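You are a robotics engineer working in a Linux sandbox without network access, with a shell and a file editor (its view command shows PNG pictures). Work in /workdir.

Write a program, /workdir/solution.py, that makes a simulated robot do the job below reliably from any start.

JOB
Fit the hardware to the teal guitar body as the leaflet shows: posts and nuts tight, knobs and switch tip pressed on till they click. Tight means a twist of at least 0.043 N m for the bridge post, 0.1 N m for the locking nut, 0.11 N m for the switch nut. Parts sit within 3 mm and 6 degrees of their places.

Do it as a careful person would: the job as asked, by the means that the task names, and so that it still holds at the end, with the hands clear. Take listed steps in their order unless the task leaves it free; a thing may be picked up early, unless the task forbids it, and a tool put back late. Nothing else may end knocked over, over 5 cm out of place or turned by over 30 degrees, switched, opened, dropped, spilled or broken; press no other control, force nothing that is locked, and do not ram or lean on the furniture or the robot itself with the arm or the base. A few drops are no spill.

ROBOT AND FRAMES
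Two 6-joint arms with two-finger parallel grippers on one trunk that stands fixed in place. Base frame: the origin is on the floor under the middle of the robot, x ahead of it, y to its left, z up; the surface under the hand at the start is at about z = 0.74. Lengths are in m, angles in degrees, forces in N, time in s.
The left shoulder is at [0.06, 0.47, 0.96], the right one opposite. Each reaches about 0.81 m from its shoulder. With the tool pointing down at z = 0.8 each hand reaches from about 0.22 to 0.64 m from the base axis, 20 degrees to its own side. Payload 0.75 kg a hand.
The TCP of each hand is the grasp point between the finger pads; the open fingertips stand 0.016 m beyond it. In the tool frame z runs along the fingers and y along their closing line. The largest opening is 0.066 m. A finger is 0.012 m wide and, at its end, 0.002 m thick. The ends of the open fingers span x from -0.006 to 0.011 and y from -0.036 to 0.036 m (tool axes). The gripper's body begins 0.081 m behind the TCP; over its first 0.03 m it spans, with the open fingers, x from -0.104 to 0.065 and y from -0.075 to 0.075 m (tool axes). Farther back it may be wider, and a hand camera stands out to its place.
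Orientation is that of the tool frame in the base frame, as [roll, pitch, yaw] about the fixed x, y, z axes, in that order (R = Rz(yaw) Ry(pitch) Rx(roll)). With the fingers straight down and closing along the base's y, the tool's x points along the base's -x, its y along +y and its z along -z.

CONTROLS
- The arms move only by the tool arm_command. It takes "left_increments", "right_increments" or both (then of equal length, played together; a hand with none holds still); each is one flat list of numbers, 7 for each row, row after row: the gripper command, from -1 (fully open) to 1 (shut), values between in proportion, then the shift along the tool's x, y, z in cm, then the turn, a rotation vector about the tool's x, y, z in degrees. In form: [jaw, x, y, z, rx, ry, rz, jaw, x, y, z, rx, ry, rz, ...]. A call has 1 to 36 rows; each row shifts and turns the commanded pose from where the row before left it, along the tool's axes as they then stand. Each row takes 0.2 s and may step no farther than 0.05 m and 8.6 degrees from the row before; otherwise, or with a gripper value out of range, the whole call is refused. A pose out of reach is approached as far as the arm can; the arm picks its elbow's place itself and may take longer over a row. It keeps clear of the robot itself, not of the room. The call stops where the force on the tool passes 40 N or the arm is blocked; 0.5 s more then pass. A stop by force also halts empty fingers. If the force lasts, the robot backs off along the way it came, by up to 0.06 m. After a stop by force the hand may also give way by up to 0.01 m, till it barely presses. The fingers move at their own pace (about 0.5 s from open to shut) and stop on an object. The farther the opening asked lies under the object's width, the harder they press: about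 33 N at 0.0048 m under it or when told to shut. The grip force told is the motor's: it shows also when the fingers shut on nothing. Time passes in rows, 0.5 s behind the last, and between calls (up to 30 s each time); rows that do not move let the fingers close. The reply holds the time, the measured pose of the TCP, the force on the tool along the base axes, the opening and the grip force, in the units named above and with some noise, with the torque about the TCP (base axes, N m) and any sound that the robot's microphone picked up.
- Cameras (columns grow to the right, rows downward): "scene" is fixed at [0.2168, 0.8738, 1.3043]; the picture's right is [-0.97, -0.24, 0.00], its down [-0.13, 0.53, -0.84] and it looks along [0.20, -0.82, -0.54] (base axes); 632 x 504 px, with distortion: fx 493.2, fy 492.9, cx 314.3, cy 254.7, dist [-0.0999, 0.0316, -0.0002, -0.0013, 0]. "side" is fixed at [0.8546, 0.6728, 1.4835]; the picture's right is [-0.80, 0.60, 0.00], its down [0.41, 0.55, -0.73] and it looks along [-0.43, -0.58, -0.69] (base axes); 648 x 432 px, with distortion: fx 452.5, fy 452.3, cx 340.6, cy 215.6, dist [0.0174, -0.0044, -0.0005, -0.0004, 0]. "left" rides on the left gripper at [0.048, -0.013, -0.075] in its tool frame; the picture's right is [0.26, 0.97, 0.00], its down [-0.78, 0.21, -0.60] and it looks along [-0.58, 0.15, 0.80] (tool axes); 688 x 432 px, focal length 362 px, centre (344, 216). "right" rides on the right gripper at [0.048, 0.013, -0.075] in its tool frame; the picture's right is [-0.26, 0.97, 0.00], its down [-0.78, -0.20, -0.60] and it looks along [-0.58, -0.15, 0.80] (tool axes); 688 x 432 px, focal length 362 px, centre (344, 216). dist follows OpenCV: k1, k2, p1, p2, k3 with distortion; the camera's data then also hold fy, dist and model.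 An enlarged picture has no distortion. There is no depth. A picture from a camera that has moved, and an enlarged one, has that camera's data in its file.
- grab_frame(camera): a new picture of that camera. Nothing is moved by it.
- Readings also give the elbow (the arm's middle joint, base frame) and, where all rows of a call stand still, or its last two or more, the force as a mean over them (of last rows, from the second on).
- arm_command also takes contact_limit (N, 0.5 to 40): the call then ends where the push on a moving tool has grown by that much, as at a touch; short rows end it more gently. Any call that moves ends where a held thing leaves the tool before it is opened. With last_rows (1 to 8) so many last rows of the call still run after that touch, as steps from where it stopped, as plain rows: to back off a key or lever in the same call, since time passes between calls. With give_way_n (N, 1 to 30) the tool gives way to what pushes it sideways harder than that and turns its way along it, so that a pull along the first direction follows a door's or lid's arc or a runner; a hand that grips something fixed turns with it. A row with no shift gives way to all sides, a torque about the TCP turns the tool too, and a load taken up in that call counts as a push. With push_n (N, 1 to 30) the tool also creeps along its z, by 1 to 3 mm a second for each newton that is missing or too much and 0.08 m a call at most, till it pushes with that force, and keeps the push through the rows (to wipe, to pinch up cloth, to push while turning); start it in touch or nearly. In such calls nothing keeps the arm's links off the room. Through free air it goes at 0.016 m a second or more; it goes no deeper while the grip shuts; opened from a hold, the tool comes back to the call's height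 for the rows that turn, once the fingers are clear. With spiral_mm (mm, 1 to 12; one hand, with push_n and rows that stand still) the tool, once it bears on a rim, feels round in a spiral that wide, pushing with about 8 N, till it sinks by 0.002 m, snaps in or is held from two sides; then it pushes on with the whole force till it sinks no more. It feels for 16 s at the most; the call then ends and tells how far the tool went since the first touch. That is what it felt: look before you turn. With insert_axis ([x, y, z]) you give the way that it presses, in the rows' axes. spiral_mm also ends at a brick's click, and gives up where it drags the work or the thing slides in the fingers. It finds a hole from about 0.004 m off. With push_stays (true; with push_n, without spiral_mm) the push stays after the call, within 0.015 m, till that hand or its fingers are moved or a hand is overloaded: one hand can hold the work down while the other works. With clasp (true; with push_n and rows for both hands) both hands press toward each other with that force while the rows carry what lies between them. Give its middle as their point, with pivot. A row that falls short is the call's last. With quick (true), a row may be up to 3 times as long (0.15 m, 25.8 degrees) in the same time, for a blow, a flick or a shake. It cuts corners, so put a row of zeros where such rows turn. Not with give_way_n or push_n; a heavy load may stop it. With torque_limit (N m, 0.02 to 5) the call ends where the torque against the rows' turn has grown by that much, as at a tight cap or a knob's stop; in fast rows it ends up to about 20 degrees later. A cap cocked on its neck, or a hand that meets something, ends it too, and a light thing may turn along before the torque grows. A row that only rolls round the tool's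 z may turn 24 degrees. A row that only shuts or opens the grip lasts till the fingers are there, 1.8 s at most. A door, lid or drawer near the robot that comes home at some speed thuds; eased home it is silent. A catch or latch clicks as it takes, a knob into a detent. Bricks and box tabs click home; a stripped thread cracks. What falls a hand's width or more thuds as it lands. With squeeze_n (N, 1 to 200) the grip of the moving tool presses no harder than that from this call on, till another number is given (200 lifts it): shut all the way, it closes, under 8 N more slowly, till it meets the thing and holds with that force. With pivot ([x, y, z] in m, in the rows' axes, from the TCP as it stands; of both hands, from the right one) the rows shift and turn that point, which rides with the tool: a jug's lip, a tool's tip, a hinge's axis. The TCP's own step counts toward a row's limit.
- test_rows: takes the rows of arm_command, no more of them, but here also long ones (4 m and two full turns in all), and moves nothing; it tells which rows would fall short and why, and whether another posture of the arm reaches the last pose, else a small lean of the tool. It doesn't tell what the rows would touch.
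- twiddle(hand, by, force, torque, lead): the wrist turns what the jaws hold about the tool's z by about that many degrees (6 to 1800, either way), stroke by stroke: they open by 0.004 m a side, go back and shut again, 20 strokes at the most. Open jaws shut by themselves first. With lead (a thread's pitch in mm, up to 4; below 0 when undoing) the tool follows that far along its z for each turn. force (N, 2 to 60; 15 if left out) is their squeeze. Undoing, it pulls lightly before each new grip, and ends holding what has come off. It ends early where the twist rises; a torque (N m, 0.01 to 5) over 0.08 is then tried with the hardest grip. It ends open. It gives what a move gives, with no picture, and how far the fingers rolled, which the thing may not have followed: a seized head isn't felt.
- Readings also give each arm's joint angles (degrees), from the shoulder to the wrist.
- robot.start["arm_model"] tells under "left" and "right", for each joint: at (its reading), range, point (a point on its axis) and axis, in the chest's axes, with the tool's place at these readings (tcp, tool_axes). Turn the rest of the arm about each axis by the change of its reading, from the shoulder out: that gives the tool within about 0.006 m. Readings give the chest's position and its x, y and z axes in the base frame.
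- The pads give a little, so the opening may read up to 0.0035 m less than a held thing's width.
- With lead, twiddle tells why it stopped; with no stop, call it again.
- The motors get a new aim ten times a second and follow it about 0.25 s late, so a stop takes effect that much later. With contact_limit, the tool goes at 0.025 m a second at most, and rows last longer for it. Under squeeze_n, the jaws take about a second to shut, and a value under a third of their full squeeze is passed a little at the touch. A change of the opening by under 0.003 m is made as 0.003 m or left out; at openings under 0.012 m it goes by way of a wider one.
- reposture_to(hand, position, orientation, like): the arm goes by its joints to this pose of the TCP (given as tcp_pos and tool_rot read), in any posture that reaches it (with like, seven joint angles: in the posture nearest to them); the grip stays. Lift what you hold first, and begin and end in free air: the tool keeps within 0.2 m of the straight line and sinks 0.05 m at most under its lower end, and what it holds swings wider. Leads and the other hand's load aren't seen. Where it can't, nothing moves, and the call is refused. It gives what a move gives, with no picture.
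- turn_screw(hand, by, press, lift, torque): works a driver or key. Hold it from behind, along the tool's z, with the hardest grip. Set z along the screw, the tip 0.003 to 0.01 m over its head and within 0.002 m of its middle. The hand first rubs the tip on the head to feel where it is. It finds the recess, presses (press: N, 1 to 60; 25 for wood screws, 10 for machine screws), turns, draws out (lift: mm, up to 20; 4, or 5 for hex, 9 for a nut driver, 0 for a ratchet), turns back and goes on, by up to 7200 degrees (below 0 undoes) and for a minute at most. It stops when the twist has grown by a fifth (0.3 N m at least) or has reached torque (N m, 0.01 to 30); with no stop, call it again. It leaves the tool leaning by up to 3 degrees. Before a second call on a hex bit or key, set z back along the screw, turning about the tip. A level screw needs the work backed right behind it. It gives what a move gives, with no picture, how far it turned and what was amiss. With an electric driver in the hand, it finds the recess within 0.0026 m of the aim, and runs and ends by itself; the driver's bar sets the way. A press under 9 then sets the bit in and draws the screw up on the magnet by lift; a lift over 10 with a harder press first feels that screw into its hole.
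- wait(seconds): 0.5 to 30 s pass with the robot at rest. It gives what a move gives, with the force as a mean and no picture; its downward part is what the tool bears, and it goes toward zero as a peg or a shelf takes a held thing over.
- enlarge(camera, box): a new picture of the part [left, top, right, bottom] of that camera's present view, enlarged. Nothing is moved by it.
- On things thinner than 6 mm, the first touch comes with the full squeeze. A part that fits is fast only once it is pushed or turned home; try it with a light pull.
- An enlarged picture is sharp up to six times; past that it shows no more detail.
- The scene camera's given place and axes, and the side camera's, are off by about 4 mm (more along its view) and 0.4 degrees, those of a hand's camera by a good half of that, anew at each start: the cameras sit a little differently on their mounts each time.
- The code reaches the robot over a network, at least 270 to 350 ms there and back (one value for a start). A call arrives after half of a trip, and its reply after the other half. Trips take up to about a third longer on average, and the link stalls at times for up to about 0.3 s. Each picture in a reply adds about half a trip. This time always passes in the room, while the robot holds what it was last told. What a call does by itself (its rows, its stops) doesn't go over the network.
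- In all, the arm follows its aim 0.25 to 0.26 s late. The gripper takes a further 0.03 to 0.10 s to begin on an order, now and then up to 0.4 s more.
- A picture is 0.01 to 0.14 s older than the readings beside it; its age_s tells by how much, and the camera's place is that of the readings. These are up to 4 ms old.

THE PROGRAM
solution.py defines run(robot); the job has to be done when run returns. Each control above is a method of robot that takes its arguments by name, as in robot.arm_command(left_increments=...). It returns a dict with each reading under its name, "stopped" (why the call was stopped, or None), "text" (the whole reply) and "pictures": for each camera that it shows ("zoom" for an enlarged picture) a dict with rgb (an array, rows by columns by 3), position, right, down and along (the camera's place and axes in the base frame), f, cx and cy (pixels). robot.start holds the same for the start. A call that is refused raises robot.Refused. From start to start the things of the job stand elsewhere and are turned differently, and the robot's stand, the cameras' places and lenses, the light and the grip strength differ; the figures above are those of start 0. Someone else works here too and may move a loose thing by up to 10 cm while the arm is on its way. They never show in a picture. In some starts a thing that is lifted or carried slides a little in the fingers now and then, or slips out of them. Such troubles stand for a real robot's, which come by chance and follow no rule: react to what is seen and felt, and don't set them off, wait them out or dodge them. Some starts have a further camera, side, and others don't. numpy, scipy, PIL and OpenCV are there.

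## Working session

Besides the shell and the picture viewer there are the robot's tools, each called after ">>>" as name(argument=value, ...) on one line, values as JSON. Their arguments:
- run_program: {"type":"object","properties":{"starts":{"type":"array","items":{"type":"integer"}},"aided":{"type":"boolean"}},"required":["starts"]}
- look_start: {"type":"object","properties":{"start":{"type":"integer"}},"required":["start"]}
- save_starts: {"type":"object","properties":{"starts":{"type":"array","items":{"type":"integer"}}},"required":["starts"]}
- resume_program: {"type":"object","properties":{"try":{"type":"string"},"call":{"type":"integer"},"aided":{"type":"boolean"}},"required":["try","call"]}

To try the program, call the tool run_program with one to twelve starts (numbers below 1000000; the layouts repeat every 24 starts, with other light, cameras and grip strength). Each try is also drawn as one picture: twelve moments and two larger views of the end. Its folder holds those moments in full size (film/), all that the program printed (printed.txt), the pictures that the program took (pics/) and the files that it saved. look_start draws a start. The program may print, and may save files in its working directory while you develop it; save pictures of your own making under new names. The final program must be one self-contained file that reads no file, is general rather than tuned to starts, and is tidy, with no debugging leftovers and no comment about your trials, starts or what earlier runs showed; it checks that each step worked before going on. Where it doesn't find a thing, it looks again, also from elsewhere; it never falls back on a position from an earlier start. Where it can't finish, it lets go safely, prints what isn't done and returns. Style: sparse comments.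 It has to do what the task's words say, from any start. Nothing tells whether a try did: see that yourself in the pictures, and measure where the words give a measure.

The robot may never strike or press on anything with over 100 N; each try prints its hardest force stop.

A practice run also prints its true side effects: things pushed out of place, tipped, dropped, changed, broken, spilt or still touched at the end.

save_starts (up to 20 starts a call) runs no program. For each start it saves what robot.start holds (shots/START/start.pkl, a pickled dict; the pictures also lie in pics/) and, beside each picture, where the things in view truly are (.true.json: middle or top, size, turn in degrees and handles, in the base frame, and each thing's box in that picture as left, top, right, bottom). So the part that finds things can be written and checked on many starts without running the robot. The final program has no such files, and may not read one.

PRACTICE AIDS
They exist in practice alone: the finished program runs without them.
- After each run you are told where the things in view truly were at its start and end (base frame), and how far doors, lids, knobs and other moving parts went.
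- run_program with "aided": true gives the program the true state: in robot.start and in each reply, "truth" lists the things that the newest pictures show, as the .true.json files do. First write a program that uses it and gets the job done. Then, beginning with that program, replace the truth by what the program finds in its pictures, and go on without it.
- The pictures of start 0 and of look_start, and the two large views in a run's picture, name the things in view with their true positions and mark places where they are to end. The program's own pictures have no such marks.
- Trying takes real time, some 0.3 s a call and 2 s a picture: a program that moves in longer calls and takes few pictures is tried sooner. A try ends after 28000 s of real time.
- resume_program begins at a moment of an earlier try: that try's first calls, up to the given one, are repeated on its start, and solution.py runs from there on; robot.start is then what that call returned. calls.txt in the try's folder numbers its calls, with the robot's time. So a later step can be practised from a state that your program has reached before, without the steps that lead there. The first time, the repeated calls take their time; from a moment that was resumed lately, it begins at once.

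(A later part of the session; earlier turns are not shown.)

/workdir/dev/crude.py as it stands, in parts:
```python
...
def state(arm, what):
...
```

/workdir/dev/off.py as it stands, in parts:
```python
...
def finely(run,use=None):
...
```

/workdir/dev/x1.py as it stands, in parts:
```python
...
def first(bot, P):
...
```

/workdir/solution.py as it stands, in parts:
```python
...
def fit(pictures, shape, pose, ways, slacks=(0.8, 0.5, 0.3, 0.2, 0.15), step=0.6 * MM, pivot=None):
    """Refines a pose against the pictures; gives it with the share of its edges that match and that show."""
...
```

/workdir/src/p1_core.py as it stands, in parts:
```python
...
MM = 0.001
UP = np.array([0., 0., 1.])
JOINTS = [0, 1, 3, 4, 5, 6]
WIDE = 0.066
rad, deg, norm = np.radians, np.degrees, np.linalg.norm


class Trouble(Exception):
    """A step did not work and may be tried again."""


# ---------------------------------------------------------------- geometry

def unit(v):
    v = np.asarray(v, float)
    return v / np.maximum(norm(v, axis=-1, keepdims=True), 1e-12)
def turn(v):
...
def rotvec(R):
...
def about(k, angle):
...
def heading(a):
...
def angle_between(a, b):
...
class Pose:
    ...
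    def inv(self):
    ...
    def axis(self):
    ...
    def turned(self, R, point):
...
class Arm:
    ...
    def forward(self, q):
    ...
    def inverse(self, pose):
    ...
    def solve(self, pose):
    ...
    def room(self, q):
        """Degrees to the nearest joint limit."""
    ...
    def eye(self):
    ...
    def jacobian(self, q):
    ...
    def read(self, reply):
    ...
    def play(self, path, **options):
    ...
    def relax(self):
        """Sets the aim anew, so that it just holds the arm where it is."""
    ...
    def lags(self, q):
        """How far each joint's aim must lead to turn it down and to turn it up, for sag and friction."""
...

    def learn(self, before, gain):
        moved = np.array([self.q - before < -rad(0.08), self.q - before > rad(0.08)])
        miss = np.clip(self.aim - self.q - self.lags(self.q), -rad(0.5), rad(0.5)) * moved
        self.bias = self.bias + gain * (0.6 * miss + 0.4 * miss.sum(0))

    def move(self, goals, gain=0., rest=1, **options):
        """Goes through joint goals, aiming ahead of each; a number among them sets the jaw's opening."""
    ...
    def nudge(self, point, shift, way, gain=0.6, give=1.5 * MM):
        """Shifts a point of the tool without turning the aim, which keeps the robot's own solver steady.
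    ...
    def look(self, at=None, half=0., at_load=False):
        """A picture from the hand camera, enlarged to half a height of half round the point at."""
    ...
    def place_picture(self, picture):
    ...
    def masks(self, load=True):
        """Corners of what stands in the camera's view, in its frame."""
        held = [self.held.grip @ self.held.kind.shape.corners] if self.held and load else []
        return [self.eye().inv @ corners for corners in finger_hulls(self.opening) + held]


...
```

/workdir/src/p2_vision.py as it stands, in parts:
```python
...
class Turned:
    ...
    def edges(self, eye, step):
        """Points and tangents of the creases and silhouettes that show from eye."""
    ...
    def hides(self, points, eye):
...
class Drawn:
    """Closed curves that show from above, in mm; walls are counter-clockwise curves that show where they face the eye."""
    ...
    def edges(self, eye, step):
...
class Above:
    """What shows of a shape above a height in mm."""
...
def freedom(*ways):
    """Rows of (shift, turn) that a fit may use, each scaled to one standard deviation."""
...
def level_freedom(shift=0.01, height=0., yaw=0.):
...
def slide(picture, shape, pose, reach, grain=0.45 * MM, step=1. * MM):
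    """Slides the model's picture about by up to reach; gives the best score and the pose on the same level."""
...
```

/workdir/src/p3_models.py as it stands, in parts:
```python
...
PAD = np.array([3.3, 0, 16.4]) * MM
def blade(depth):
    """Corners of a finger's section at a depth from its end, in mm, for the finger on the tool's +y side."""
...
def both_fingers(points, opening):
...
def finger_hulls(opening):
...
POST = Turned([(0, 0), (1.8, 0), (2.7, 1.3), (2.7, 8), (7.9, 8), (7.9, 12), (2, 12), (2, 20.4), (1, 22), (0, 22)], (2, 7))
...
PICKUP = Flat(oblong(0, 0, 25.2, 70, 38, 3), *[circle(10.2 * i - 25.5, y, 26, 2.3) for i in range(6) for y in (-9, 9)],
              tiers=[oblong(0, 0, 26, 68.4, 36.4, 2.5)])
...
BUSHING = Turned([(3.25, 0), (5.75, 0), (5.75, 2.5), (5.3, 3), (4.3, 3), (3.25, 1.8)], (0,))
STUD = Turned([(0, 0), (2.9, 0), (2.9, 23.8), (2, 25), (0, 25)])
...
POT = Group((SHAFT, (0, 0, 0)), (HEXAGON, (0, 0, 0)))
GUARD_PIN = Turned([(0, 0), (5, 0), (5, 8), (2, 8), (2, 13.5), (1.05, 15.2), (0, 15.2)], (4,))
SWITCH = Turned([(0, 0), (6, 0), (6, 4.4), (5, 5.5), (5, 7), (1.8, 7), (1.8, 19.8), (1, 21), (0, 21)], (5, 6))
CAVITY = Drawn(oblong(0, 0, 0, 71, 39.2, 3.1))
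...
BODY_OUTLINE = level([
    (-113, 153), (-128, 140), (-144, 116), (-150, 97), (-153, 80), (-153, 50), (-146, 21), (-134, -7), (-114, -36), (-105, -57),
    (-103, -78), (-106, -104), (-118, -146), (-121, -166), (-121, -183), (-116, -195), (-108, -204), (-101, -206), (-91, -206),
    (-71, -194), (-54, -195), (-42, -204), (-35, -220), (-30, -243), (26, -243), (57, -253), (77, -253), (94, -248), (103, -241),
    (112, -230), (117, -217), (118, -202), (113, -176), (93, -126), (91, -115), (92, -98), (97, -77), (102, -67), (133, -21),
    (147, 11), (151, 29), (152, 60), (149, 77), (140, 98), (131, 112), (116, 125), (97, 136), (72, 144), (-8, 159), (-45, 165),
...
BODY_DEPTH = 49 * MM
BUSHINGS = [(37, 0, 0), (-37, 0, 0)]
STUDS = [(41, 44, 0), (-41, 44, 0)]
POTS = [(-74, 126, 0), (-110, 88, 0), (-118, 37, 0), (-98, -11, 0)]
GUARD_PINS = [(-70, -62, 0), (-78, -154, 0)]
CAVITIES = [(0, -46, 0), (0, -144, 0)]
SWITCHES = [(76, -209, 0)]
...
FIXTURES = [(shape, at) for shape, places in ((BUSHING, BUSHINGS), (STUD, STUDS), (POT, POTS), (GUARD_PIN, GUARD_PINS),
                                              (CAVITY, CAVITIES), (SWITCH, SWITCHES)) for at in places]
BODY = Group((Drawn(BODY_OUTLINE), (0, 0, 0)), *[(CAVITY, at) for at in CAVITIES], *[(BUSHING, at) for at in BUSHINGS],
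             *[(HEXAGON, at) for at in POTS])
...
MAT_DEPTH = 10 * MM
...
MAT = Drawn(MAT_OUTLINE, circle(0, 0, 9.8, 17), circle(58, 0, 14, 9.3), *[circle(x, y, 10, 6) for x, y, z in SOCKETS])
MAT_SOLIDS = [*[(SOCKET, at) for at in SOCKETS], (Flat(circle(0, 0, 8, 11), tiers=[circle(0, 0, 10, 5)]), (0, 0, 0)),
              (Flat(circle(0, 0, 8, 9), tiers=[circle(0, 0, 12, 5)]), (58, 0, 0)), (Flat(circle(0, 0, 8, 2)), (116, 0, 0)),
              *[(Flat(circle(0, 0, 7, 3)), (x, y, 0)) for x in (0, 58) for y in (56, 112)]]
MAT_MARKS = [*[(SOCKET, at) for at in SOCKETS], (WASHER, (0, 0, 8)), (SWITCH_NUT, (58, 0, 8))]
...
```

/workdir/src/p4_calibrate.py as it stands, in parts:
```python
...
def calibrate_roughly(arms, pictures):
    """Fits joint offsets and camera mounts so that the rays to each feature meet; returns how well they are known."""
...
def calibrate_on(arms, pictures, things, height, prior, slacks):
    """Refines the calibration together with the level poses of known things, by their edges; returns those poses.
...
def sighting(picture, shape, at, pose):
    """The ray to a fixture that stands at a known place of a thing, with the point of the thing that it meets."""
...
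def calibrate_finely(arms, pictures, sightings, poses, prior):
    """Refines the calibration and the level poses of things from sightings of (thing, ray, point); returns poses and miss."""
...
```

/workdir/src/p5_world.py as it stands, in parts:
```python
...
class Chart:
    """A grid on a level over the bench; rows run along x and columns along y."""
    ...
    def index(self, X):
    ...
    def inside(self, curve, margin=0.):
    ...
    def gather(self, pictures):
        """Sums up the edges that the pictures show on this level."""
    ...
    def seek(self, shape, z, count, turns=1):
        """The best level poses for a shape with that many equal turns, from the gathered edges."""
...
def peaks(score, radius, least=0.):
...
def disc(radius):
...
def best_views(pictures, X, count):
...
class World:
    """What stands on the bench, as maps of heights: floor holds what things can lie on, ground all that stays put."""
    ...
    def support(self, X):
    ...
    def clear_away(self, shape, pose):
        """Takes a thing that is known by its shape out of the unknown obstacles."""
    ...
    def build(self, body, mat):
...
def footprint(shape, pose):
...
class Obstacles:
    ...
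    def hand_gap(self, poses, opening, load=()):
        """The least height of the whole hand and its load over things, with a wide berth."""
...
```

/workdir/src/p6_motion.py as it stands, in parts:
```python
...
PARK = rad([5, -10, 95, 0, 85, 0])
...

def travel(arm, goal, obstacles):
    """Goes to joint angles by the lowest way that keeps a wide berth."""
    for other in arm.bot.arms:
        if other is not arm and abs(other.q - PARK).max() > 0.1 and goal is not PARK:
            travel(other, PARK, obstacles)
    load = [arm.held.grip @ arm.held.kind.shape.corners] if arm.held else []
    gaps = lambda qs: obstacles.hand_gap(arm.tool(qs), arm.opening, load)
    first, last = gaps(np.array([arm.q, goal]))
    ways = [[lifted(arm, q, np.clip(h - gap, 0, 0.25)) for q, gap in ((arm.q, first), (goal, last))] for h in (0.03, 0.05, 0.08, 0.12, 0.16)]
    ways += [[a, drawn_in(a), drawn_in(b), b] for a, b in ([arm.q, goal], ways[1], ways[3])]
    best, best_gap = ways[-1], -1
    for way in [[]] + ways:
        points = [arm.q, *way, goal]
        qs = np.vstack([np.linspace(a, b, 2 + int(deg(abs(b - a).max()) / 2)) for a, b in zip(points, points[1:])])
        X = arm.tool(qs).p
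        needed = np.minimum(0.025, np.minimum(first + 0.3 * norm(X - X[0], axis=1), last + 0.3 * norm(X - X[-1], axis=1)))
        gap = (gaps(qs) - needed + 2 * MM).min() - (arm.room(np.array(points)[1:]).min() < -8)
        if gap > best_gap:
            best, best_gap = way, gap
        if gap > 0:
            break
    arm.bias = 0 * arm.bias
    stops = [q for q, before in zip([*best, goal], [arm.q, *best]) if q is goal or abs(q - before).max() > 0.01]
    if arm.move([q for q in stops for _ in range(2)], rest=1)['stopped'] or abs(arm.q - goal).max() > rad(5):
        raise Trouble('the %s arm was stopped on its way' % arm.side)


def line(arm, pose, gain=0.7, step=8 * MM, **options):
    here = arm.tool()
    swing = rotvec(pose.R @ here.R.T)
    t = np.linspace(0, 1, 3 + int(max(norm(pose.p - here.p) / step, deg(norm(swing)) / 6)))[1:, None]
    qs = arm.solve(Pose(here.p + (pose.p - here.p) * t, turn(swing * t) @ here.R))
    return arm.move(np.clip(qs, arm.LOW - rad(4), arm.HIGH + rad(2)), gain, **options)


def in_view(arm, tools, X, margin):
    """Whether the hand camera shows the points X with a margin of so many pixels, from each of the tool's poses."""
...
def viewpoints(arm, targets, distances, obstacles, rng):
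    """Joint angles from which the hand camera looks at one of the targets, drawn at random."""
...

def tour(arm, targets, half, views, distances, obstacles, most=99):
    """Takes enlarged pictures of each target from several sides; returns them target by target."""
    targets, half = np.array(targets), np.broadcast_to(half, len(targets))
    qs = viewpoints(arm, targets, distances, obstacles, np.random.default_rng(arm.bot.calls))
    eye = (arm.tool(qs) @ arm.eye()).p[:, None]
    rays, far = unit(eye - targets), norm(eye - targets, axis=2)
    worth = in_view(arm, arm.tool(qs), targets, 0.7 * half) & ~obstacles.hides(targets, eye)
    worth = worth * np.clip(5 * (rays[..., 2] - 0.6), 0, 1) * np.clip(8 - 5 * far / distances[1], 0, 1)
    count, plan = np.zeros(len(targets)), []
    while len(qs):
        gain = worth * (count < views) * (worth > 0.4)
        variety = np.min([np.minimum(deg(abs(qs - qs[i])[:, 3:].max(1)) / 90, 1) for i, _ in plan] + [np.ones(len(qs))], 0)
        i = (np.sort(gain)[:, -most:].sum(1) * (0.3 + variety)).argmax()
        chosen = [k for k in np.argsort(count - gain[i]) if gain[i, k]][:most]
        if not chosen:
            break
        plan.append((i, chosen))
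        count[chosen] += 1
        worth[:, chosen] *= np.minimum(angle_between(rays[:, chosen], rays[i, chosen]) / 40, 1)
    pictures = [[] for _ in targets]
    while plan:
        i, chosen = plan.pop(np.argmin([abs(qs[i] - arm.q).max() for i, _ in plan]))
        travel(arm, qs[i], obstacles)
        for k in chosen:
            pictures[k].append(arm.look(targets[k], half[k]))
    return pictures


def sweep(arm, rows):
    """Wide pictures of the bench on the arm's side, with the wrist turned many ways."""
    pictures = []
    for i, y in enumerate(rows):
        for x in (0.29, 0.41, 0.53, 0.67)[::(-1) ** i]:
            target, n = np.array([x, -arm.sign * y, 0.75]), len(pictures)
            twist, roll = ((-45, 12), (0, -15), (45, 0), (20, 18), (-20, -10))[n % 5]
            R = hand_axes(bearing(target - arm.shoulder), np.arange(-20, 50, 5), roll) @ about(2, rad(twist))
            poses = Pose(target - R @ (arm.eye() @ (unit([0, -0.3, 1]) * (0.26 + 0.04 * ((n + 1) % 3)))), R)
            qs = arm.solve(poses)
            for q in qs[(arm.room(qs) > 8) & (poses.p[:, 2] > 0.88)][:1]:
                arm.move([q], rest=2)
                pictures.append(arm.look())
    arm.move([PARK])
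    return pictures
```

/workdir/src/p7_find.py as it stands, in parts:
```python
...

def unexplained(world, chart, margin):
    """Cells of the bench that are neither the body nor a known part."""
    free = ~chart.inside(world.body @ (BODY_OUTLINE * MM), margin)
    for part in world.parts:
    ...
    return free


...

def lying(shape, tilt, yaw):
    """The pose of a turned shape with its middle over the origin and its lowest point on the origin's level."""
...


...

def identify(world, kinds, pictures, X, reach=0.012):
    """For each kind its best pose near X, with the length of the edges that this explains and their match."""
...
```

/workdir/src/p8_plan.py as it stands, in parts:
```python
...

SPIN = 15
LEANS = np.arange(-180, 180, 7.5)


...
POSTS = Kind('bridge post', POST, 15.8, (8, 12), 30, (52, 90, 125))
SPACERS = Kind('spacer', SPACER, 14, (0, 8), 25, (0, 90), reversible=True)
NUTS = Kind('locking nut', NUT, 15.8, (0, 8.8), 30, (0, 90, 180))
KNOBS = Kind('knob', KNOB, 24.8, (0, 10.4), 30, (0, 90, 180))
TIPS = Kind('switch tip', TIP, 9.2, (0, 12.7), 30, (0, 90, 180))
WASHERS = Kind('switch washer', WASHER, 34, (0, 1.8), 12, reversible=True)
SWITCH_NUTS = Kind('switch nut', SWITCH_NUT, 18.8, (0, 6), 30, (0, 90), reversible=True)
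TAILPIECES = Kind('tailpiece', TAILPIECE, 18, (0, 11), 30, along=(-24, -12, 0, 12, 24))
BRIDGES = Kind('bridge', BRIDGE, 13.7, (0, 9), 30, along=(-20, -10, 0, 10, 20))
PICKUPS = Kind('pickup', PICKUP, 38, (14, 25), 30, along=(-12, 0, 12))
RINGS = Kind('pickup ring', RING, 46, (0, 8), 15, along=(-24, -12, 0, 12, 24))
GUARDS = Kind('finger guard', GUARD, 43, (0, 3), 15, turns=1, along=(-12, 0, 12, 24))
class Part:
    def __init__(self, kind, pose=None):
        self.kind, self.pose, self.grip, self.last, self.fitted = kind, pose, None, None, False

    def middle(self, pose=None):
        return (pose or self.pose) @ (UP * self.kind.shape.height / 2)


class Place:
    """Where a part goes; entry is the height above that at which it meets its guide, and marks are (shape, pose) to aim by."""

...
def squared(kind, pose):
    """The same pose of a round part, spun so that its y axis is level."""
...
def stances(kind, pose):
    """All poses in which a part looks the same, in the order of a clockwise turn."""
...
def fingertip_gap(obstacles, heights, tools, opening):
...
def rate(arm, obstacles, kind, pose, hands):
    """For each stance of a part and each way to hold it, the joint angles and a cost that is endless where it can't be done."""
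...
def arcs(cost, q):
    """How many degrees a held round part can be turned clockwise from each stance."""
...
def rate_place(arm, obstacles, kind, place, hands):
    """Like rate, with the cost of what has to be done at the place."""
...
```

```bash
cd /workdir && python - <<'E'
s=open('src/p1_core.py').read()
s=s.replace('''    def learn(self, before, gain):''','''    def strain(self):
        """How far the aim lies beyond the tool, more than sag and friction account for."""
        lead = self.aim - self.q
        return self.jacobian(self.q)[:3] @ (lead - np.clip(lead, *self.lags(self.q)))

    def learn(self, before, gain):''')
s=s.replace('''class Trouble(Exception):
    """A step did not work and may be tried again."""
''','''class Trouble(Exception):
    """A step did not work and may be tried again."""


def require(condition, complaint):
    if not condition:
        raise Trouble(complaint)
''')
open('src/p1_core.py','w').write(s)
s=open('src/p6_motion.py').read()
s=s.replace('''def travel(arm, goal, obstacles):
    """Goes to joint angles by the lowest way that keeps a wide berth."""''','''def travel(arm, goal, obstacles, opening=None):
    """Goes to joint angles by the lowest way that keeps a wide berth, setting the jaws meanwhile."""''')
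s=s.replace("obstacles.hand_gap(arm.tool(qs), arm.opening, load)\n    first","obstacles.hand_gap(arm.tool(qs), max(arm.opening, opening or 0), arm.load())\n    first")
s=s.replace("    load = [arm.held.grip @ arm.held.kind.shape.corners] if arm.held else []\n","")
s=s.replace('''    if arm.move([q for q in stops for _ in range(2)], rest=1)['stopped'] or abs(arm.q - goal).max() > rad(5):
        raise Trouble('the %s arm was stopped on its way' % arm.side)
''','''    reply = arm.move([opening] * bool(opening) + [q for q in stops for _ in range(2)])
    require(not reply['stopped'] and abs(arm.q - goal).max() < rad(5), 'the arm was stopped on its way')
''')
s=s.replace('''    return arm.move(np.clip(qs, arm.LOW - rad(4), arm.HIGH + rad(2)), gain, **options)
''','''    require(not arm.move(np.clip(qs, arm.LOW - rad(4), arm.HIGH + rad(2)), gain, **options)['stopped'], 'the arm was stopped')
''')
open('src/p6_motion.py','w').write(s)
s=open('src/p1_core.py').read()
s=s.replace('''        held = [self.held.grip @ self.held.kind.shape.corners] if self.held and load else []
        return [self.eye().inv @ corners for corners in finger_hulls(self.opening) + held]
''','''        return [self.eye().inv @ corners for corners in finger_hulls(self.opening) + self.load() * load]

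    def load(self):
        return [self.held.grip @ self.held.kind.shape.corners] if self.held else []
''')
open('src/p1_core.py','w').write(s)
E
cat > src/p9_skills.py <<'E'


# ---------------------------------------------------------------- handling

def descent(tool):
    """Straight down, but along the fingers' faces."""
    return unit(tool.R[:, 1] * tool.R[2, 1] - UP)


def clearance(kind, pose, tool):
    """How far the hand has to back off to have its fingertips above a part."""
    lowest = min((tool @ corners)[:, 2].min() for corners in both_fingers(blade(0), kind.width))
    return max((pose @ kind.shape.corners)[:, 2].max() - lowest, 0) + 2 * MM


def roomy_opening(obstacles, kind, tool):
    """The widest opening that the fingers have room for, with a margin."""
    for gap in (7 * MM, 5.5 * MM, 4 * MM):
        if fingertip_gap(obstacles, obstacles.near, tool[None], kind.width + 2 * gap)[0] > 0.5 * MM:
            return min(kind.width + 2 * gap, WIDE)
    return kind.width + 5.5 * MM


def home(arm, point, goal, way, gate, tolerance):
    """Brings a point of the tool along way to goal, having it on line by the time that it is gate short of it."""
    for step in range(16):
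        miss = goal - arm.tool() @ point
        left, aside = miss @ way, miss - way * (miss @ way)
        lined_up = norm(aside) < tolerance * max(1, step / 5) or left < gate - 2.5 * MM
        if left < 0.7 * MM and lined_up:
            return
        ahead = min(left, left / 2 + 2 * MM, 7 * MM) if lined_up else min(left - gate, (left - gate) / 2 + 1.5 * MM, 7 * MM)
        require(not arm.nudge(point, aside + way * ahead, way)['stopped'], 'the hand was stopped')
        require(arm.strain() @ way < 4 * MM, 'something is in the way')
    raise Trouble('the hand did not get there')


def set_yaw(arm, pose, tolerance):
    line(arm, pose)
    for _ in range(3):
        if abs(rotvec(pose.R @ arm.tool().R.T)[2]) > rad(tolerance):
            line(arm, pose)


def spot(arm, part, reach=0.008):
    """Looks for a part where it should lie; gives its pose and the match."""
    shape, middle = part.kind.shape, part.middle()
    picture = arm.look(middle, shape.radius + 0.012)
    pose = slide(picture, shape, part.pose, reach, max(0.45 * MM, shape.radius / 70))[1]
    return fit([picture], shape, pose, level_freedom(4 * MM, 0.3 * MM, 6), (1, 0.7, 0.5, 0.3, 0.2), pivot=part.middle(pose))[:2]


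def holding(arm, kind):
    return -5 * MM < arm.opening - kind.width < 3 * MM


def centred(kind, grip):
    """A part's pose in the tool's frame once the fingers have squared it up between them."""
    middle = grip @ (UP * kind.shape.height / 2)
    if kind.turns > 1:
        facing = unit(np.array([0, 1, 0]) - grip.axis * grip.axis[1]) if kind.round else grip.R[:, 1] * np.sign(grip.R[1, 1])
        grip = grip.turned(turn(np.cross(facing, (0, 1, 0))), middle) + (0, -middle[1], 0)
    return grip


def check_load(arm):
    """Measures how the part sits between the fingers."""
    part = arm.held
    kind, shape = part.kind, part.kind.shape
    require(holding(arm, kind), 'the %s is not in the hand' % kind.name)
    picture = arm.look(part.middle(arm.tool() @ part.grip), shape.radius + 0.008, at_load=True)
    (x, y, z), pivot, loose = picture.tool.R.T, picture.tool @ (PAD - UP * 3 * MM), 1 if kind.turns > 1 else 5
    ways = freedom(('shift', x, 2 * MM), ('shift', y, 0.3 * MM * loose), ('shift', z, 1.5 * MM),
                   ('turn', x, 0.8 * loose), ('turn', y, 4), ('turn', z, 0.4 * loose))
    expected, found = picture.tool @ centred(kind, part.grip), []
    for swings in ((0,), (0, -12, 12, -25, 25, -45, 45)):
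        for swing in swings:
            pose = expected.turned(turn(y * rad(swing)), pivot)
            if len(swings) > 1:
                moved = slide(picture, shape, pose, 0.008)[1].p - pose.p
                ray = unit(pose.p - picture.pose.p)
                pose = pose + (moved - y * (moved @ y) - ray * (moved @ ray))
            pose, match, _ = fit([picture], shape, pose, ways, (1, 0.7, 0.5, 0.3, 0.2), pivot=pivot)
            found.append((match - abs(swing) / 400 - 0.03 * (len(swings) > 1), pose))
        if found[0][0] > 0.55:
            break
    match, pose = max(found, key=lambda f: f[0])
    part.grip = picture.tool.inv @ (pose if match > 0.35 else expected)
    return match


def pick(world, arm, part, stance, hand):
    kind, part.pose = part.kind, stance
    goal = stance @ hand
    way, gate = descent(goal), clearance(kind, stance, goal)
    travel(arm, arm.solve(goal + way * -(gate + 0.02)), world.obstacles(), roomy_opening(world.obstacles(part), kind, goal))
    pose, match = spot(arm, part)
    if match < 0.42 or norm(part.middle(pose) - part.middle()) > 5 * MM:
        part.lose()
        raise Trouble('the %s is not where it was' % kind.name)
    part.pose, goal = pose, pose @ hand
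    set_yaw(arm, goal + way * -(gate + 6 * MM), 3)
    home(arm, PAD, goal @ PAD, way, gate, 1.2 * MM)
    arm.grip(0., squeeze_n=kind.squeeze)
    arm.held, part.grip = part, centred(kind, arm.tool().inv @ pose)
    part.lose()
    require(holding(arm, kind), 'the fingers missed the %s' % kind.name)
    line(arm, arm.tool() + UP * 0.03, 0)
    check_load(arm)


def let_go(arm, obstacles):
    part, tool = arm.held, arm.tool()
    arm.grip(roomy_opening(obstacles, part.kind, tool))
    arm.held, part.pose = None, tool @ part.grip


def back_off(arm, part):
    tool = arm.tool()
    line(arm, tool + descent(tool) * -(clearance(part.kind, part.pose, tool) + 0.018), 0, 4 * MM)


def aim_by(world, arm, place, goal):
    """Goes to where the place's marks show past the load; gives by how much they stand off where they were thought to be."""
    obstacles = world.obstacles()
    X = np.vstack([(pose @ shape.edges(UP, 2 * MM)[0])[::2] for shape, pose in place.marks] or [place.pose.p])
    steps = np.arange(-60, 61, 10) * MM
    shifts = np.array(list(itertools.product(steps, steps, place.entry + np.array([12, 22, 35, 55]) * MM)))
    shifts = shifts[arm.room(arm.solve(goal + shifts)) > 2]
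    poses = Pose(goal.p + shifts, np.tile(goal.R, (len(shifts), 1, 1)))
    shown = in_view(arm, poses, X, 2 * MM).mean(1) * bool(place.marks)
    cramped = np.clip(0.008 - obstacles.hand_gap(poses, arm.opening, arm.load()), 0, 1)
    require(len(shifts), 'the place is out of reach')
    travel(arm, arm.solve(poses[(norm(shifts, axis=1) + 20 * cramped - 0.15 * np.minimum(shown, 0.9)).argmin()]), obstacles)
    offsets = []
    for shape, pose in place.marks:
        points = pose @ shape.edges(UP, MM)[0]
        picture = arm.look(points.mean(0), norm(points - points.mean(0), axis=1).max() + 0.008)
        found, match, shown = fit([picture], shape, slide(picture, shape, pose, 4 * MM)[1], level_freedom(3 * MM, 0.2 * MM))
        if match > 0.45 and shown > 0.4:
            offsets.append((found.p - pose.p) * (1, 1, 0))
    return np.mean(offsets, 0) if offsets else np.zeros(3)


def sink(arm, point, goal, push):
    """Lowers a point of the tool toward goal till the arm bears down by push; returns how far above goal it stays."""
    for step in range(20):
        miss = goal - arm.tool() @ point
        bearing_down = -arm.strain()[2]
        if miss[2] > -0.4 * MM or bearing_down > push:
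            break
        down = min(-miss[2] + 0.3 * MM, 2.5 * MM if step < 2 or bearing_down > MM else 5 * MM)
        reply = arm.nudge(point, miss * (1, 1, 0) * (bearing_down < MM) - UP * down, -UP, 0)
        require(not reply['stopped'], 'the hand was stopped')
    return (arm.tool() @ point - goal)[2]


def put(world, arm, place, rng):
    """Sets the held part on its place, or on its guide as far as it slides; the fingers stay shut."""
    part, kind = arm.held, arm.held.kind
    cost = rate_place(arm, world.obstacles(), kind, place, part.grip.inv[None])[0][:, 0]
    require(np.isfinite(cost.min()), 'the %s cannot be set down as it is held' % kind.name)
    stance = stances(kind, place.pose)[cost.argmin()]
    for attempt in range(5):
        offset = aim_by(world, arm, place, stance @ part.grip.inv)
        check_load(arm)
        goal = (stance + offset + heading(rng.uniform(0, 360)) * min(attempt, 3) * 0.3 * MM) @ part.grip.inv
        point = goal.inv @ (place.pose.p + (goal @ part.grip).p - stance.p)
        set_yaw(arm, goal + UP * (place.entry + 9 * MM), 3 if kind.round or not place.entry else 0.6)
        home(arm, point, goal @ point + UP * (place.entry + 1.5 * MM), -UP, 0, 0.55 * MM if place.entry else 2 * MM)
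        if not place.entry:
            sink(arm, point, goal @ point - UP * MM, MM)
            return offset
        left = sink(arm, point, goal @ point + UP * (place.start - 1.5 * MM * bool(place.finish)), 3 * MM)
        if left < 2.5 * MM + 1.5 * MM * (place.finish == 'press'):
            return offset
        arm.relax()
        line(arm, goal + UP * (place.entry + 0.012), 0, 4 * MM)
    raise Trouble('the %s does not go onto its place' % kind.name)


def press(arm):
    """Pushes the held part down till it clicks; returns whether it did."""
    clicked = False
    while not clicked and -arm.strain()[2] < 0.022 and arm.force[2] < 32:
        reply = arm.play([arm.inverse(arm.forward(arm.aim) + UP * -2.5 * MM)] * 2)
        clicked = 'heard' in reply['text']
        if reply['stopped']:
            break
    arm.relax()
    return clicked


def revolve(arm, axis, angle, rise=0., **options):
    """Swings the hand clockwise by angle round the upright through the point axis, rising by rise from the start."""
    t = np.linspace(0, 1, 2 + int(abs(angle) / 7.5))[1:]
    poses = arm.tool().turned(about(2, -rad(angle) * t), axis) + np.outer(rise - PITCH * max(angle, 0) * t / 360, UP)
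    return arm.move(arm.solve(poses), **options)


def best_stroke(world, part, seat, arms, hands, costs):
    """The arm, the hand's pose relative to the part's place and the angle for the longest sound stroke."""
    obstacles, found = world.obstacles(part), []
    for arm in arms:
        cost, q = rate(arm, obstacles, part.kind, seat.pose, hands)
        cost, arc = cost[:360 // SPIN], arcs(cost, q)[:360 // SPIN]
        lean = angle_between(hands.axis, -UP)
        badness = np.where(arc > 0, 250 / np.maximum(arc, 1) + costs + 0.3 * cost + (lean / 40) ** 2, np.inf)
        spin, g = np.unravel_index(badness.argmin(), badness.shape)
        found.append((badness[spin, g], arm, (squared(part.kind, seat.pose) @ part.kind.spins[spin] @ hands[g]) + -seat.pose.p, arc[spin, g]))
    badness, *stroke = min(found, key=lambda f: f[0])
    require(np.isfinite(badness), 'the %s cannot be turned' % part.kind.name)
    return stroke


def height_of(arm, part, axis):
    """How high a part stands on its thread above the point axis."""
    shape = part.kind.shape
    picture, found = arm.look(part.middle(), shape.radius + 0.008), []
    for rise in np.arange(-1, 8, 1.) * MM:
        pose, match, _ = fit([picture], shape, Pose(axis + UP * rise), level_freedom(0.3 * MM, MM), (0.5, 0.3, 0.2))
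        found.append((match - norm((pose.p - axis)[:2]) / 0.01, pose))
    match, pose = max(found, key=lambda f: f[0])
    return pose.p[2] - axis[2], match


def start_thread(world, arm, seat, axis):
    """Turns the held part under a push; returns whether the thread then holds it against a pull."""
    part = arm.held
    qs = arm.solve(arm.tool().turned(about(2, -rad(np.arange(5, 300, 5))), axis))
    gaps = fingertip_gap(world.obstacles(), world.obstacles().close, arm.tool(qs), part.kind.width)
    arc = 5 * np.cumprod((arm.room(qs) > 1) & (gaps > -MM)).sum()
    require(not revolve(arm, axis, arc, -3 * MM)['stopped'], 'the hand was stopped')
    before = arm.tool().p[2]
    arm.move([arm.solve(arm.tool() + UP * 3.5 * MM)] * 2)
    caught = arm.tool().p[2] - before < 1.8 * MM
    arm.relax()
    return caught
E
python - <<'E'
s=open('/workdir/src/p8_plan.py').read()
s=s.replace('''        return (pose or self.pose) @ (UP * self.kind.shape.height / 2)
''','''        return (pose or self.pose) @ (UP * self.kind.shape.height / 2)

    def lose(self):
        self.last, self.pose = self.middle(), None
''')
s=s.replace("SPIN = 15\n","SPIN = 15\nPITCH = MM\n")
open('/workdir/src/p8_plan.py','w').write(s)
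E
```

```text
(no output)
```

```bash
cd /workdir && python - <<'E'
s=open('src/p6_motion.py').read()
a=s.index('def tour('); b=s.index('def sweep(')
s=s[:a]+'''def visit(arm, targets, half, views, distances, obstacles, most=99, stops=99):
    """Shows each target to the hand camera from several sides; at each stop yields those to be looked at."""
    targets = np.array(targets)
    qs = viewpoints(arm, targets, distances, obstacles, np.random.default_rng(arm.bot.calls))
    eye = (arm.tool(qs) @ arm.eye()).p[:, None]
    rays, far = unit(eye - targets), norm(eye - targets, axis=2)
    worth = in_view(arm, arm.tool(qs), targets, 0.7 * np.array(half)) & ~obstacles.hides(targets, eye)
    worth = worth * np.clip(5 * (rays[..., 2] - 0.6), 0, 1) * np.clip(8 - 5 * far / distances[1], 0, 1)
    count, plan = np.zeros(len(targets)), []
    while len(qs) and len(plan) < stops:
        gain = worth * (count < views) * (worth > 0.4)
        variety = np.min([np.minimum(deg(abs(qs - qs[i])[:, 3:].max(1)) / 90, 1) for i, _ in plan] + [np.ones(len(qs))], 0)
        i = (np.sort(gain)[:, -most:].sum(1) * (0.3 + variety)).argmax()
        chosen = [k for k in np.argsort(count - gain[i]) if gain[i, k]][:most]
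        if not chosen:
            break
        plan.append((i, chosen))
        count[chosen] += 1
        worth[:, chosen] *= np.minimum(angle_between(rays[:, chosen], rays[i, chosen]) / 40, 1)
    while plan:
        i, chosen = plan.pop(np.argmin([abs(qs[i] - arm.q).max() for i, _ in plan]))
        travel(arm, qs[i], obstacles)
        yield chosen


def close_ups(world, targets, half):
    """Enlarged pictures of each target from three sides, taken by the nearer arm."""
    pictures = [[] for _ in targets]
    for arm in world.bot.arms:
        own = [k for k, X in enumerate(targets) if world.bot.nearer(X) is arm]
        for chosen in visit(arm, [targets[k] for k in own], half, 3, (0.16, 0.24), world.obstacles()) if own else ():
            for k in chosen:
                pictures[own[k]].append(arm.look(targets[own[k]], half))
    return pictures


'''+s[b:]
s=s.replace('''def sweep(arm, rows):''','''def sweep(arm):''').replace("    for i, y in enumerate(rows):","    for i, y in enumerate(np.arange(0.02, 0.7 if arm.side == 'right' else 0.6, 0.16)):")
open('src/p6_motion.py','w').write(s)

s=open('src/p1_core.py').read()
s+='''
    def nearer(self, X):
        return min(self.arms, key=lambda arm: norm(X - arm.shoulder))
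'''
s=s.replace("WIDE = 0.066\n","WIDE = 0.066\nBENCH = 0.74\n")
open('src/p1_core.py','w').write(s)

s=open('src/p7_find.py').read()
a=s.index('def unexplained('); b=s.index('def lying(')
s=s[:a]+'''def unexplained(world, chart, on_body):
    """Cells of the bench, or of the body, where nothing is known to lie."""
    outline = world.body @ (BODY_OUTLINE * MM)
    free = chart.inside(outline, -4 * MM) if on_body else ~chart.inside(outline, 0.004)
    for part in world.parts:
        if part.pose is not None:
            free &= ~chart.inside(footprint(part.kind.shape, part.pose), 4 * MM)
    free[:chart.index((world.front - 0.015, 0))[0]] = False
    return free


def find_flat(world, kind, pictures, z):
    """The best match for a flat part that lies at height z."""
    shape = kind.shape
    chart = Chart(z + shape.curves[0][0][2] * MM, 2 * MM, (0.2, -0.8), (0.88, 0.6)).gather(pictures)
    chart.tensor *= unexplained(world, chart, z > world.table + 0.03)[..., None]
    found = [(None, 0.)]
    for pose in chart.seek(Drawn(shape.curves[0]), z, 8, kind.turns):
        views = best_views(pictures, pose.p, 5)
        for shift in (0, -4 * MM, 4 * MM):
            ways = level_freedom(0.004, 0.002, 3)
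            found.append(fit(views, shape, pose + pose.R[:, 0] * shift, ways, (2, 1.4, 1, 0.7, 0.5), 1.5 * MM)[:2])
        if max(match for _, match in found) > 0.5:
            break
    return max(found, key=lambda f: f[1])


def specks(world, pictures, on_body):
    """Places where something small may lie, the clearest first."""
    chart = Chart(world.body.p[2] + 6 * MM if on_body else world.mat.p[2] + 2 * MM, 1.5 * MM).gather(pictures)
    a, b, c = cv2.split(cv2.GaussianBlur(chart.tensor, (0, 0), 3.3))
    tall = cv2.dilate(cv2.morphologyEx(np.uint8(world.hull > world.table + 0.03), cv2.MORPH_OPEN, disc(5)), disc(3))
    free = unexplained(world, chart, on_body)
    if not on_body:
        free &= (cv2.resize(tall, chart.shape[::-1]) == 0) & ~chart.inside(world.body @ (BODY_OUTLINE * MM), 0.018)
    known = [pose @ (np.array(at) * MM) for pose, things in ((world.mat, MAT_SOLIDS), (world.body, FIXTURES)) for _, at in things]
    found = [chart.point(at) for at in peaks((a + c) / 2 - np.hypot((a - c) / 2, b), 6, 0.1) if free[at]]
    found = [X for X in found if min(norm((X - there)[:2]) for there in known) > 5 * MM]
    return [np.r_[X[:2], world.support(X) + 6 * MM] for X in found]


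'''+s[b:]
s=s.replace("def identify(world, kinds, pictures, X, reach=0.012):","def identify(world, kinds, pictures, X, reach=0.015):")
s+='''

def missing(world, kind=None):
    held = [arm.held for arm in world.bot.arms]
    return [p for p in world.parts if p.pose is None and p not in held and kind in (None, p.kind)]


def examine(world, spots):
    """Takes a close look at these places and assigns the small parts that show there."""
    kinds = list(dict.fromkeys(part.kind for part in missing(world) if part.kind.round))
    found = [f for X, pictures in zip(spots, close_ups(world, spots, 0.027)) if pictures for f in identify(world, kinds, pictures, X)]
    for length, _, kind, pose in sorted(found, key=lambda f: -f[0]):
        middle = pose @ (UP * kind.shape.height / 2)
        if length > 4 and missing(world, kind) and not taken(world, middle, 0.):
            part = min(missing(world, kind), key=lambda part: 1 if part.last is None else norm(part.last - middle))
            part.pose = pose
            world.clear_away(kind.shape, pose)
    world.build(world.body, world.mat)


def taken(world, X, margin):
    return any(norm(part.middle() - X) < part.kind.shape.radius + margin for part in world.parts if part.pose is not None and part.kind.round)


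def hunt(world, pictures, near=None):
    """Seeks all missing parts in wide pictures."""
    for part in missing(world):
        for z in () if part.kind.round else np.array([14 * MM] * (part.kind is GUARDS) + [0, BODY_DEPTH]) + world.table:
            pose, match = find_flat(world, part.kind, pictures, z)
            if match > 0.4:
                part.pose = pose
                world.clear_away(part.kind.shape, pose)
                break
    world.build(world.body, world.mat)
    small = lambda: sum(part.kind.round for part in missing(world))
    spots = specks(world, pictures, False) + specks(world, pictures, True) if small() else []
    if near is None:
        spots.sort(key=lambda X: not -0.13 < (world.mat.inv @ X)[1] < 0.2 or X[2] > world.table + 0.03)
    else:
        spots = [X for X in spots if norm(X - near) < 0.2]
        spots.sort(key=lambda X: norm(X - near) > 0.12)
    for _ in range(5):
        spots, batch = [X for X in spots if not taken(world, X, 8 * MM)], []
        for X in spots:
            if len(batch) < small() + 2 and all(norm(X - other) > 0.02 for other in batch):
                batch.append(X)
        if not batch or not small():
            break
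        examine(world, batch)
        spots = [X for X in spots if min(norm(X - other) for other in batch) > 0.008]


def search(world, part):
    """Finds a lost part: where it was last seen, round there, then all over the bench."""
    bot = world.bot
    if part.last is not None:
        X = np.r_[part.last[:2], world.support(part.last) + 6 * MM]
        if part.kind.round:
            examine(world, [X])
        if part.pose is None:
            arm, around = bot.nearer(X), [X + 0.08 * heading(a) for a in range(0, 360, 60)] + [X]
            hunt(world, [arm.look() for _ in visit(arm, around, 0.02, 4, (0.22, 0.3), world.obstacles(), stops=8)], X)
    if part.pose is None:
        for arm in bot.arms:
            travel(arm, PARK, world.obstacles())
        hunt(world, sweep(bot.left) + sweep(bot.right))
    require(part.pose is not None, 'the %s is nowhere to be seen' % part.kind.name)


def take_bearings(world, prior):
    """Calibrates both arms finely on close-ups of the fixtures."""
    marks = [(0, shape, at) for shape, at in FIXTURES] + [(1, shape, at) for shape, at in MAT_MARKS]
    poses, pictures, sightings = (world.body, world.mat), [], []
    targets = [poses[thing] @ (np.array(at) * MM + UP * 5 * MM) for thing, _, at in marks]
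    halves = [0.045 if shape is CAVITY else 0.024 for _, shape, _ in marks]
    for arm in world.bot.arms:
        for chosen in visit(arm, targets, halves, 3, (0.12, 0.19), world.obstacles(), 3, 10):
            for k in chosen:
                (thing, shape, at), picture = marks[k], arm.look(targets[k], halves[k])
                seen = sighting(picture, shape, at, poses[thing])
                if seen:
                    picture.rgb, picture.levels = None, {}
                    pictures.append(picture)
                    sightings.append((thing, *seen))
    require(len(sightings) > 20, 'the fixtures of the body do not show')
    poses, miss = calibrate_finely(world.bot.arms, pictures, sightings, poses, prior)
    require(miss < MM, 'the cameras do not agree')
    world.build(*poses)


def survey(bot):
    for arm in bot.arms:
        arm.relax()
        arm.move([PARK])
    pictures = sweep(bot.left) + sweep(bot.right)
    prior, top = calibrate_roughly(bot.arms, pictures), BENCH + BODY_DEPTH
    things = [(shape, Chart(z, cell).gather(pictures).seek(shape, z, 1)[0]) for shape, z, cell in ((BODY, top, 4 * MM), (MAT, BENCH + MAT_DEPTH, 3 * MM))]
    world = World(bot, *calibrate_on(bot.arms, pictures, things, top, prior, (5, 4, 3, 2, 1.5, 1, 0.7, 0.5)), pictures)
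    take_bearings(world, prior)
    counts = {GUARDS: 1, RINGS: 2, PICKUPS: 2, TAILPIECES: 1, BRIDGES: 1, POSTS: 2, SPACERS: 2, NUTS: 2, KNOBS: 4, TIPS: 1}
    world.parts = [Part(kind) for kind, count in counts.items() for _ in range(count)]
    world.parts += [Part(kind, world.mat @ Pose(np.array(at) * MM)) for kind, (_, at) in zip((WASHERS, SWITCH_NUTS), MAT_MARKS[2:])]
    hunt(world, [picture.arm.place_picture(picture) for picture in pictures])
    return world
'''
open('src/p7_find.py','w').write(s)

s=open('src/p9_skills.py').read()
a=s.index('def revolve('); b=s.index('def best_stroke(')
s=s[:a]+'''def revolve(arm, tool, axis, angles, rise=0., **options):
    """Swings the hand through the pose tool turned clockwise by each angle round the upright through the point axis."""
    return arm.move(arm.solve(tool.turned(about(2, -rad(angles)), axis) + np.outer(rise - PITCH * angles / 360, UP)), **options)


'''+s[b:]
s=s.replace("revolve(arm, axis, arc, -3 * MM)","revolve(arm, arm.tool(), axis, np.arange(0, arc + 1, 7.5), -2.5 * MM)")
open('src/p9_skills.py','w').write(s)
E
cat > src/pA_job.py <<'E'


# ---------------------------------------------------------------- the job

def seats(world):
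    """Each kind with its place on the body, in the order of the leaflet."""
    def at(place, z=0., yaw=0.):
        return world.body @ Pose((np.array(place) + (0, 0, z)) * MM, about(2, rad(yaw)))

    def fitted(kind):
        return [part.pose for part in world.parts if part.kind is kind and part.fitted]

    for place in BUSHINGS:
        yield POSTS, Place(at(place, -5), 8, [(BUSHING, at(place))], 'screw', 6.5, 0.043)
    for place in STUDS:
        yield SPACERS, Place(at(place), 25, [(STUD, at(place))])
    yield TAILPIECES, Place(at(np.mean(STUDS, 0), 8), 17, [(Above(STUD, 9), at(place)) for place in STUDS])
    for place in STUDS:
        yield NUTS, Place(at(place, 19), 6, [(Above(STUD, 20), at(place))], 'screw', 5, 0.1)
    yield BRIDGES, Place(at(np.mean(BUSHINGS, 0), 7), 10, [(Above(POST, 10), at(place, -5)) for place in BUSHINGS])
    for place in CAVITIES:
        yield PICKUPS, Place(at(place, -11), 11, [(CAVITY, at(place))])
    for pose in fitted(PICKUPS):
        yield RINGS, Place(pose + UP * 11 * MM, 15, [(PICKUP, pose)])
    yield GUARDS, Place(at(np.mean(GUARD_PINS, 0), 8, -90), 7.2, [(GUARD_PIN, at(place)) for place in GUARD_PINS])
    for place in SWITCHES:
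        yield WASHERS, Place(at(place), 7, [(SWITCH, at(place))])
        yield SWITCH_NUTS, Place(at(place, 1.8), 5, [(Above(SWITCH, 3), at(place))], 'screw', 2.7, 0.11)
    for place in POTS:
        yield KNOBS, Place(at(place, 3), 10, [(POT, at(place))], 'press', 3)
    for place in SWITCHES:
        yield TIPS, Place(at(place, 13), 8, [(Above(SWITCH, 9), at(place))], 'press', 3)


def sits(part, pose):
    """Whether a part lies in this pose."""
    poses = stances(part.kind, pose)
    turns = deg(norm(rotvec(poses.R @ part.pose.R.T), axis=1))
    tilts = angle_between(poses.axis, part.pose.axis) if part.kind.round else turns
    return ((tilts < 4) & (norm(poses.p - part.pose.p, axis=1) < 2 * MM)).any()


def set_down(world, arm, place, rng):
    """Puts the held part on a place, presses it home or starts it on its thread, lets go and looks at it."""
    part = arm.held
    pose = place.pose + put(world, arm, place, rng)
    if place.finish == 'screw' and not start_thread(world, arm, place, pose.p):
        line(arm, arm.tool() + UP * 0.015, 0, 4 * MM)
        raise Trouble('the thread of the %s did not catch' % part.kind.name)
    part.fitted = place.finish == 'press' and press(arm)
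    let_go(arm, world.obstacles())
    if place.finish == 'screw':
        part.pose = pose + UP * (part.pose.p[2] - pose.p[2])
        return screw(world, arm, part, Place(pose, twist=place.twist))
    back_off(arm, part)
    poses = stances(part.kind, pose)
    part.pose = poses[norm(rotvec(poses.R @ part.pose.R.T), axis=1).argmin()]
    found, match = spot(arm, part, 0.005)
    part.pose = found
    if match < 0.42:
        part.fitted = False
        part.lose()


def fit_part(world, kind, seat, rng):
    """Brings a part of this kind to its seat, by as many moves as it takes."""
    failures = 0
    while failures < 8:
        try:
            holder = next((arm for arm in world.bot.arms if arm.held), None)
            parts = [holder.held] if holder else [part for part in world.parts if part.kind is kind and not part.fitted]
            parts.sort(key=lambda part: (part.moved == 0, part.pose is None))
            move = None
            for part in parts:
                if part.pose is None and not holder:
                    search(world, part)
                if not holder and not seat.finish and sits(part, seat.pose):
                    part.fitted = True
                    return
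                move = plan(world, part, seat, holder, rng, 0.15 * failures)
                if move:
                    break
            require(move, 'no way to take the %s to its place' % kind.name)
            arm, stance, hand, place, _ = move
            part.moved += 1
            if not holder:
                pick(world, arm, part, stance, hand)
            set_down(world, arm, place, rng)
            if part.fitted:
                return
            require(part.moved < 12, 'the %s does not get to its place' % kind.name)
        except Trouble as trouble:
            failures += 1
            print('%s; trying again' % trouble)
            recover(world)
    raise Trouble('the %s is not fitted' % kind.name)


def recover(world):
    """Takes stock of the hands and lifts them clear."""
    for arm in world.bot.arms:
        if abs(arm.q - PARK).max() > 0.1:
            arm.relax()
            if arm.held and not holding(arm, arm.held.kind):
                arm.held.last, arm.held = arm.tool() @ PAD, None
            if not arm.held:
                arm.grip(min(arm.opening + 8 * MM, WIDE))
            arm.move(arm.solve(arm.tool() + np.outer(np.arange(1, 9), UP * 4 * MM)).clip(arm.LOW, arm.HIGH))
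E
sed -i 's/self.kind, self.pose, self.grip, self.last, self.fitted = kind, pose, None, None, False/self.kind, self.pose, self.grip, self.last, self.fitted, self.moved = kind, pose, None, None, False, 0/' src/p8_plan.py
cat >> dev/off.py <<'E'
KINDS={k.name:k for k in (POSTS,SPACERS,NUTS,KNOBS,TIPS,WASHERS,SWITCH_NUTS,TAILPIECES,BRIDGES,PICKUPS,RINGS,GUARDS)}
exec(open('/workdir/dev/state.py').read())
E
cat > dev/state.py <<'E'
import base64, zlib
def save_state(w):
    P = lambda p: None if p is None else (p.p, p.R)
    arms = w.bot.arms
    return zlib.compress(pickle.dumps(dict(cal=[np.r_[a.offset, a.mount] for a in arms], body=P(w.body), mat=P(w.mat), hull=w.hull, front=w.front,
        parts=[(p.kind.name, P(p.pose), P(p.grip), p.last, p.fitted, p.moved) for p in w.parts], held=[w.parts.index(a.held) if a.held else None for a in arms], jaw=[a.jaw for a in arms], aim=[a.aim for a in arms], bias=[a.bias for a in arms])))
def load_state(bot, blob):
    d = pickle.loads(zlib.decompress(blob)); P = lambda p: None if p is None else Pose(*p)
    kinds = {k.name: k for k in globals().values() if isinstance(k, Kind)}
    w = World.__new__(World); w.bot, w.chart, w.hull, w.front, w.parts = bot, Chart(0, MM), d['hull'], d['front'], []
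    for name, pose, grip, last, fitted, moved in d['parts']:
        p = Part(kinds[name], P(pose)); p.grip, p.last, p.fitted, p.moved = P(grip), last, fitted, moved; w.parts.append(p)
    for a, c, h in zip(bot.arms, d['cal'], d['held']): a.offset, a.mount, a.held = c[:6], c[6:], None if h is None else w.parts[h]
    w.build(P(d['body']), P(d['mat'])); w.saved = d
    return w
E
cat > /tmp/m1.py <<'E'
exec(open('/workdir/dev/off.py').read())
import os; os.makedirs('/workdir/states',exist_ok=True)
for run in sys.argv[1:]:
    b,P,G,M,c,S,Q=finely(run); W=[p for p in P if p.name=='wide']; w=World(b,G,M,W)
    counts = {GUARDS: 1, RINGS: 2, PICKUPS: 2, TAILPIECES: 1, BRIDGES: 1, POSTS: 2, SPACERS: 2, NUTS: 2, KNOBS: 4, TIPS: 1}
    w.parts = [Part(kind) for kind, count in counts.items() for _ in range(count)]
    w.parts += [Part(kind, w.mat @ Pose(np.array(at) * MM)) for kind, (_, at) in zip((WASHERS, SWITCH_NUTS), MAT_MARKS[2:])]
    def close_ups(world,targets,half):
        print('batch',len(targets))
        ks=[np.argmin([norm(X-Y) for Y in c[4]]) for X in targets]
        return [[p for p in P if p.name=='speck%02d'%k] if norm(X-c[4][k])<.015 else [] for k,X in zip(ks,targets)]
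    t=time.time(); hunt(w,W); print(time.time()-t)
    for p in w.parts: print(p.kind.name, None if p.pose is None else (p.middle()/MM, round(angle_between(p.pose.axis,UP))))
    open('/workdir/states/%s.bin'%run.split('start')[1],'wb').write(save_state(w))
E
OMP_NUM_THREADS=1 python /tmp/m1.py runs/022_start7 runs/022_start16; ls -la states
```

```text
miss 0.1637891342842269 82
batch 13
batch 3
batch 3
33.4831657409668
finger guard (array([ 638.8 , -366.53,  754.84]), 0)
pickup ring (array([ 545.41, -365.25,  742.1 ]), 0)
pickup ring (array([ 521.02, -260.76,  742.4 ]), 0)
pickup (array([ 340.6 , -336.37,  751.55]), 0)
pickup (array([ 352.76, -240.4 ,  751.38]), 0)
tailpiece (array([ 482.76, -415.84,  746.52]), 0)
bridge (array([ 387.8 , -414.35,  743.2 ]), 0)
bridge post (array([381.74, 378.66, 757.68]), 89)
bridge post (array([570.82, 378.04, 758.17]), 89)
spacer (array([651.55, 320.15, 744.46]), 0)
spacer (array([360.29, 335.22, 754.14]), 0)
locking nut (array([745.9 , 247.55, 746.51]), 1)
locking nut (array([569.86, 441.56, 756.77]), 0)
knob (array([456.3 , 355.37, 757.71]), 0)
knob (array([687.87, 393.55, 747.63]), 0)
knob (array([309.04, 322.24, 747.19]), 1)
knob (array([635.83, 364.  , 754.24]), 38)
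switch tip (array([460.41, 448.88, 755.39]), 87)
switch washer (array([482.83, 311.28, 758.88]), 0)
switch nut (array([540.83, 310.86, 760.98]), 0)
miss 0.24034345160194825 82
batch 13
36.78222107887268
finger guard (array([ 606.61, -303.96,  755.19]), 0)
pickup ring (array([ 328.63, -276.41,  743.82]), 0)
pickup ring (array([ 488.17, -283.42,  743.94]), 0)
pickup (array([ 398.23, -242.28,  752.72]), 0)
pickup (array([ 518.99, -399.74,  752.25]), 0)
tailpiece (array([ 344.76, -440.17,  746.46]), 0)
bridge (array([ 689.93, -334.26,  743.99]), 0)
bridge post (array([615.78, 436.33, 756.71]), 90)
bridge post (array([674.93, 348.49, 746.63]), 90)
spacer (array([382.59, 324.52, 754.12]), 0)
spacer (array([345.07, 392.87, 754.54]), 2)
locking nut (array([326.7 , 429.36, 745.58]), 1)
locking nut (array([325.65, 303.26, 746.13]), 2)
knob (array([433.07, 392.9 , 757.13]), 0)
knob (array([588.88, 306.89, 756.32]), 0)
knob (array([599.33, 357.81, 756.28]), 0)
knob (array([304.03, 390.91, 747.27]), 1)
switch tip (array([673.77, 297.85, 743.19]), 89)
switch washer (array([485.78, 312.81, 758.37]), 0)
switch nut (array([543.77, 312.24, 760.47]), 0)
total 24
drwxr-xr-x  2 agent agent 4096 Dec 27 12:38 .
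drwxr-xr-x 10 agent agent 4096 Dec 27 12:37 ..
-rw-r--r--  1 agent agent 6419 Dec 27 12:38 16.bin
-rw-r--r--  1 agent agent 6372 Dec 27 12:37 7.bin
```

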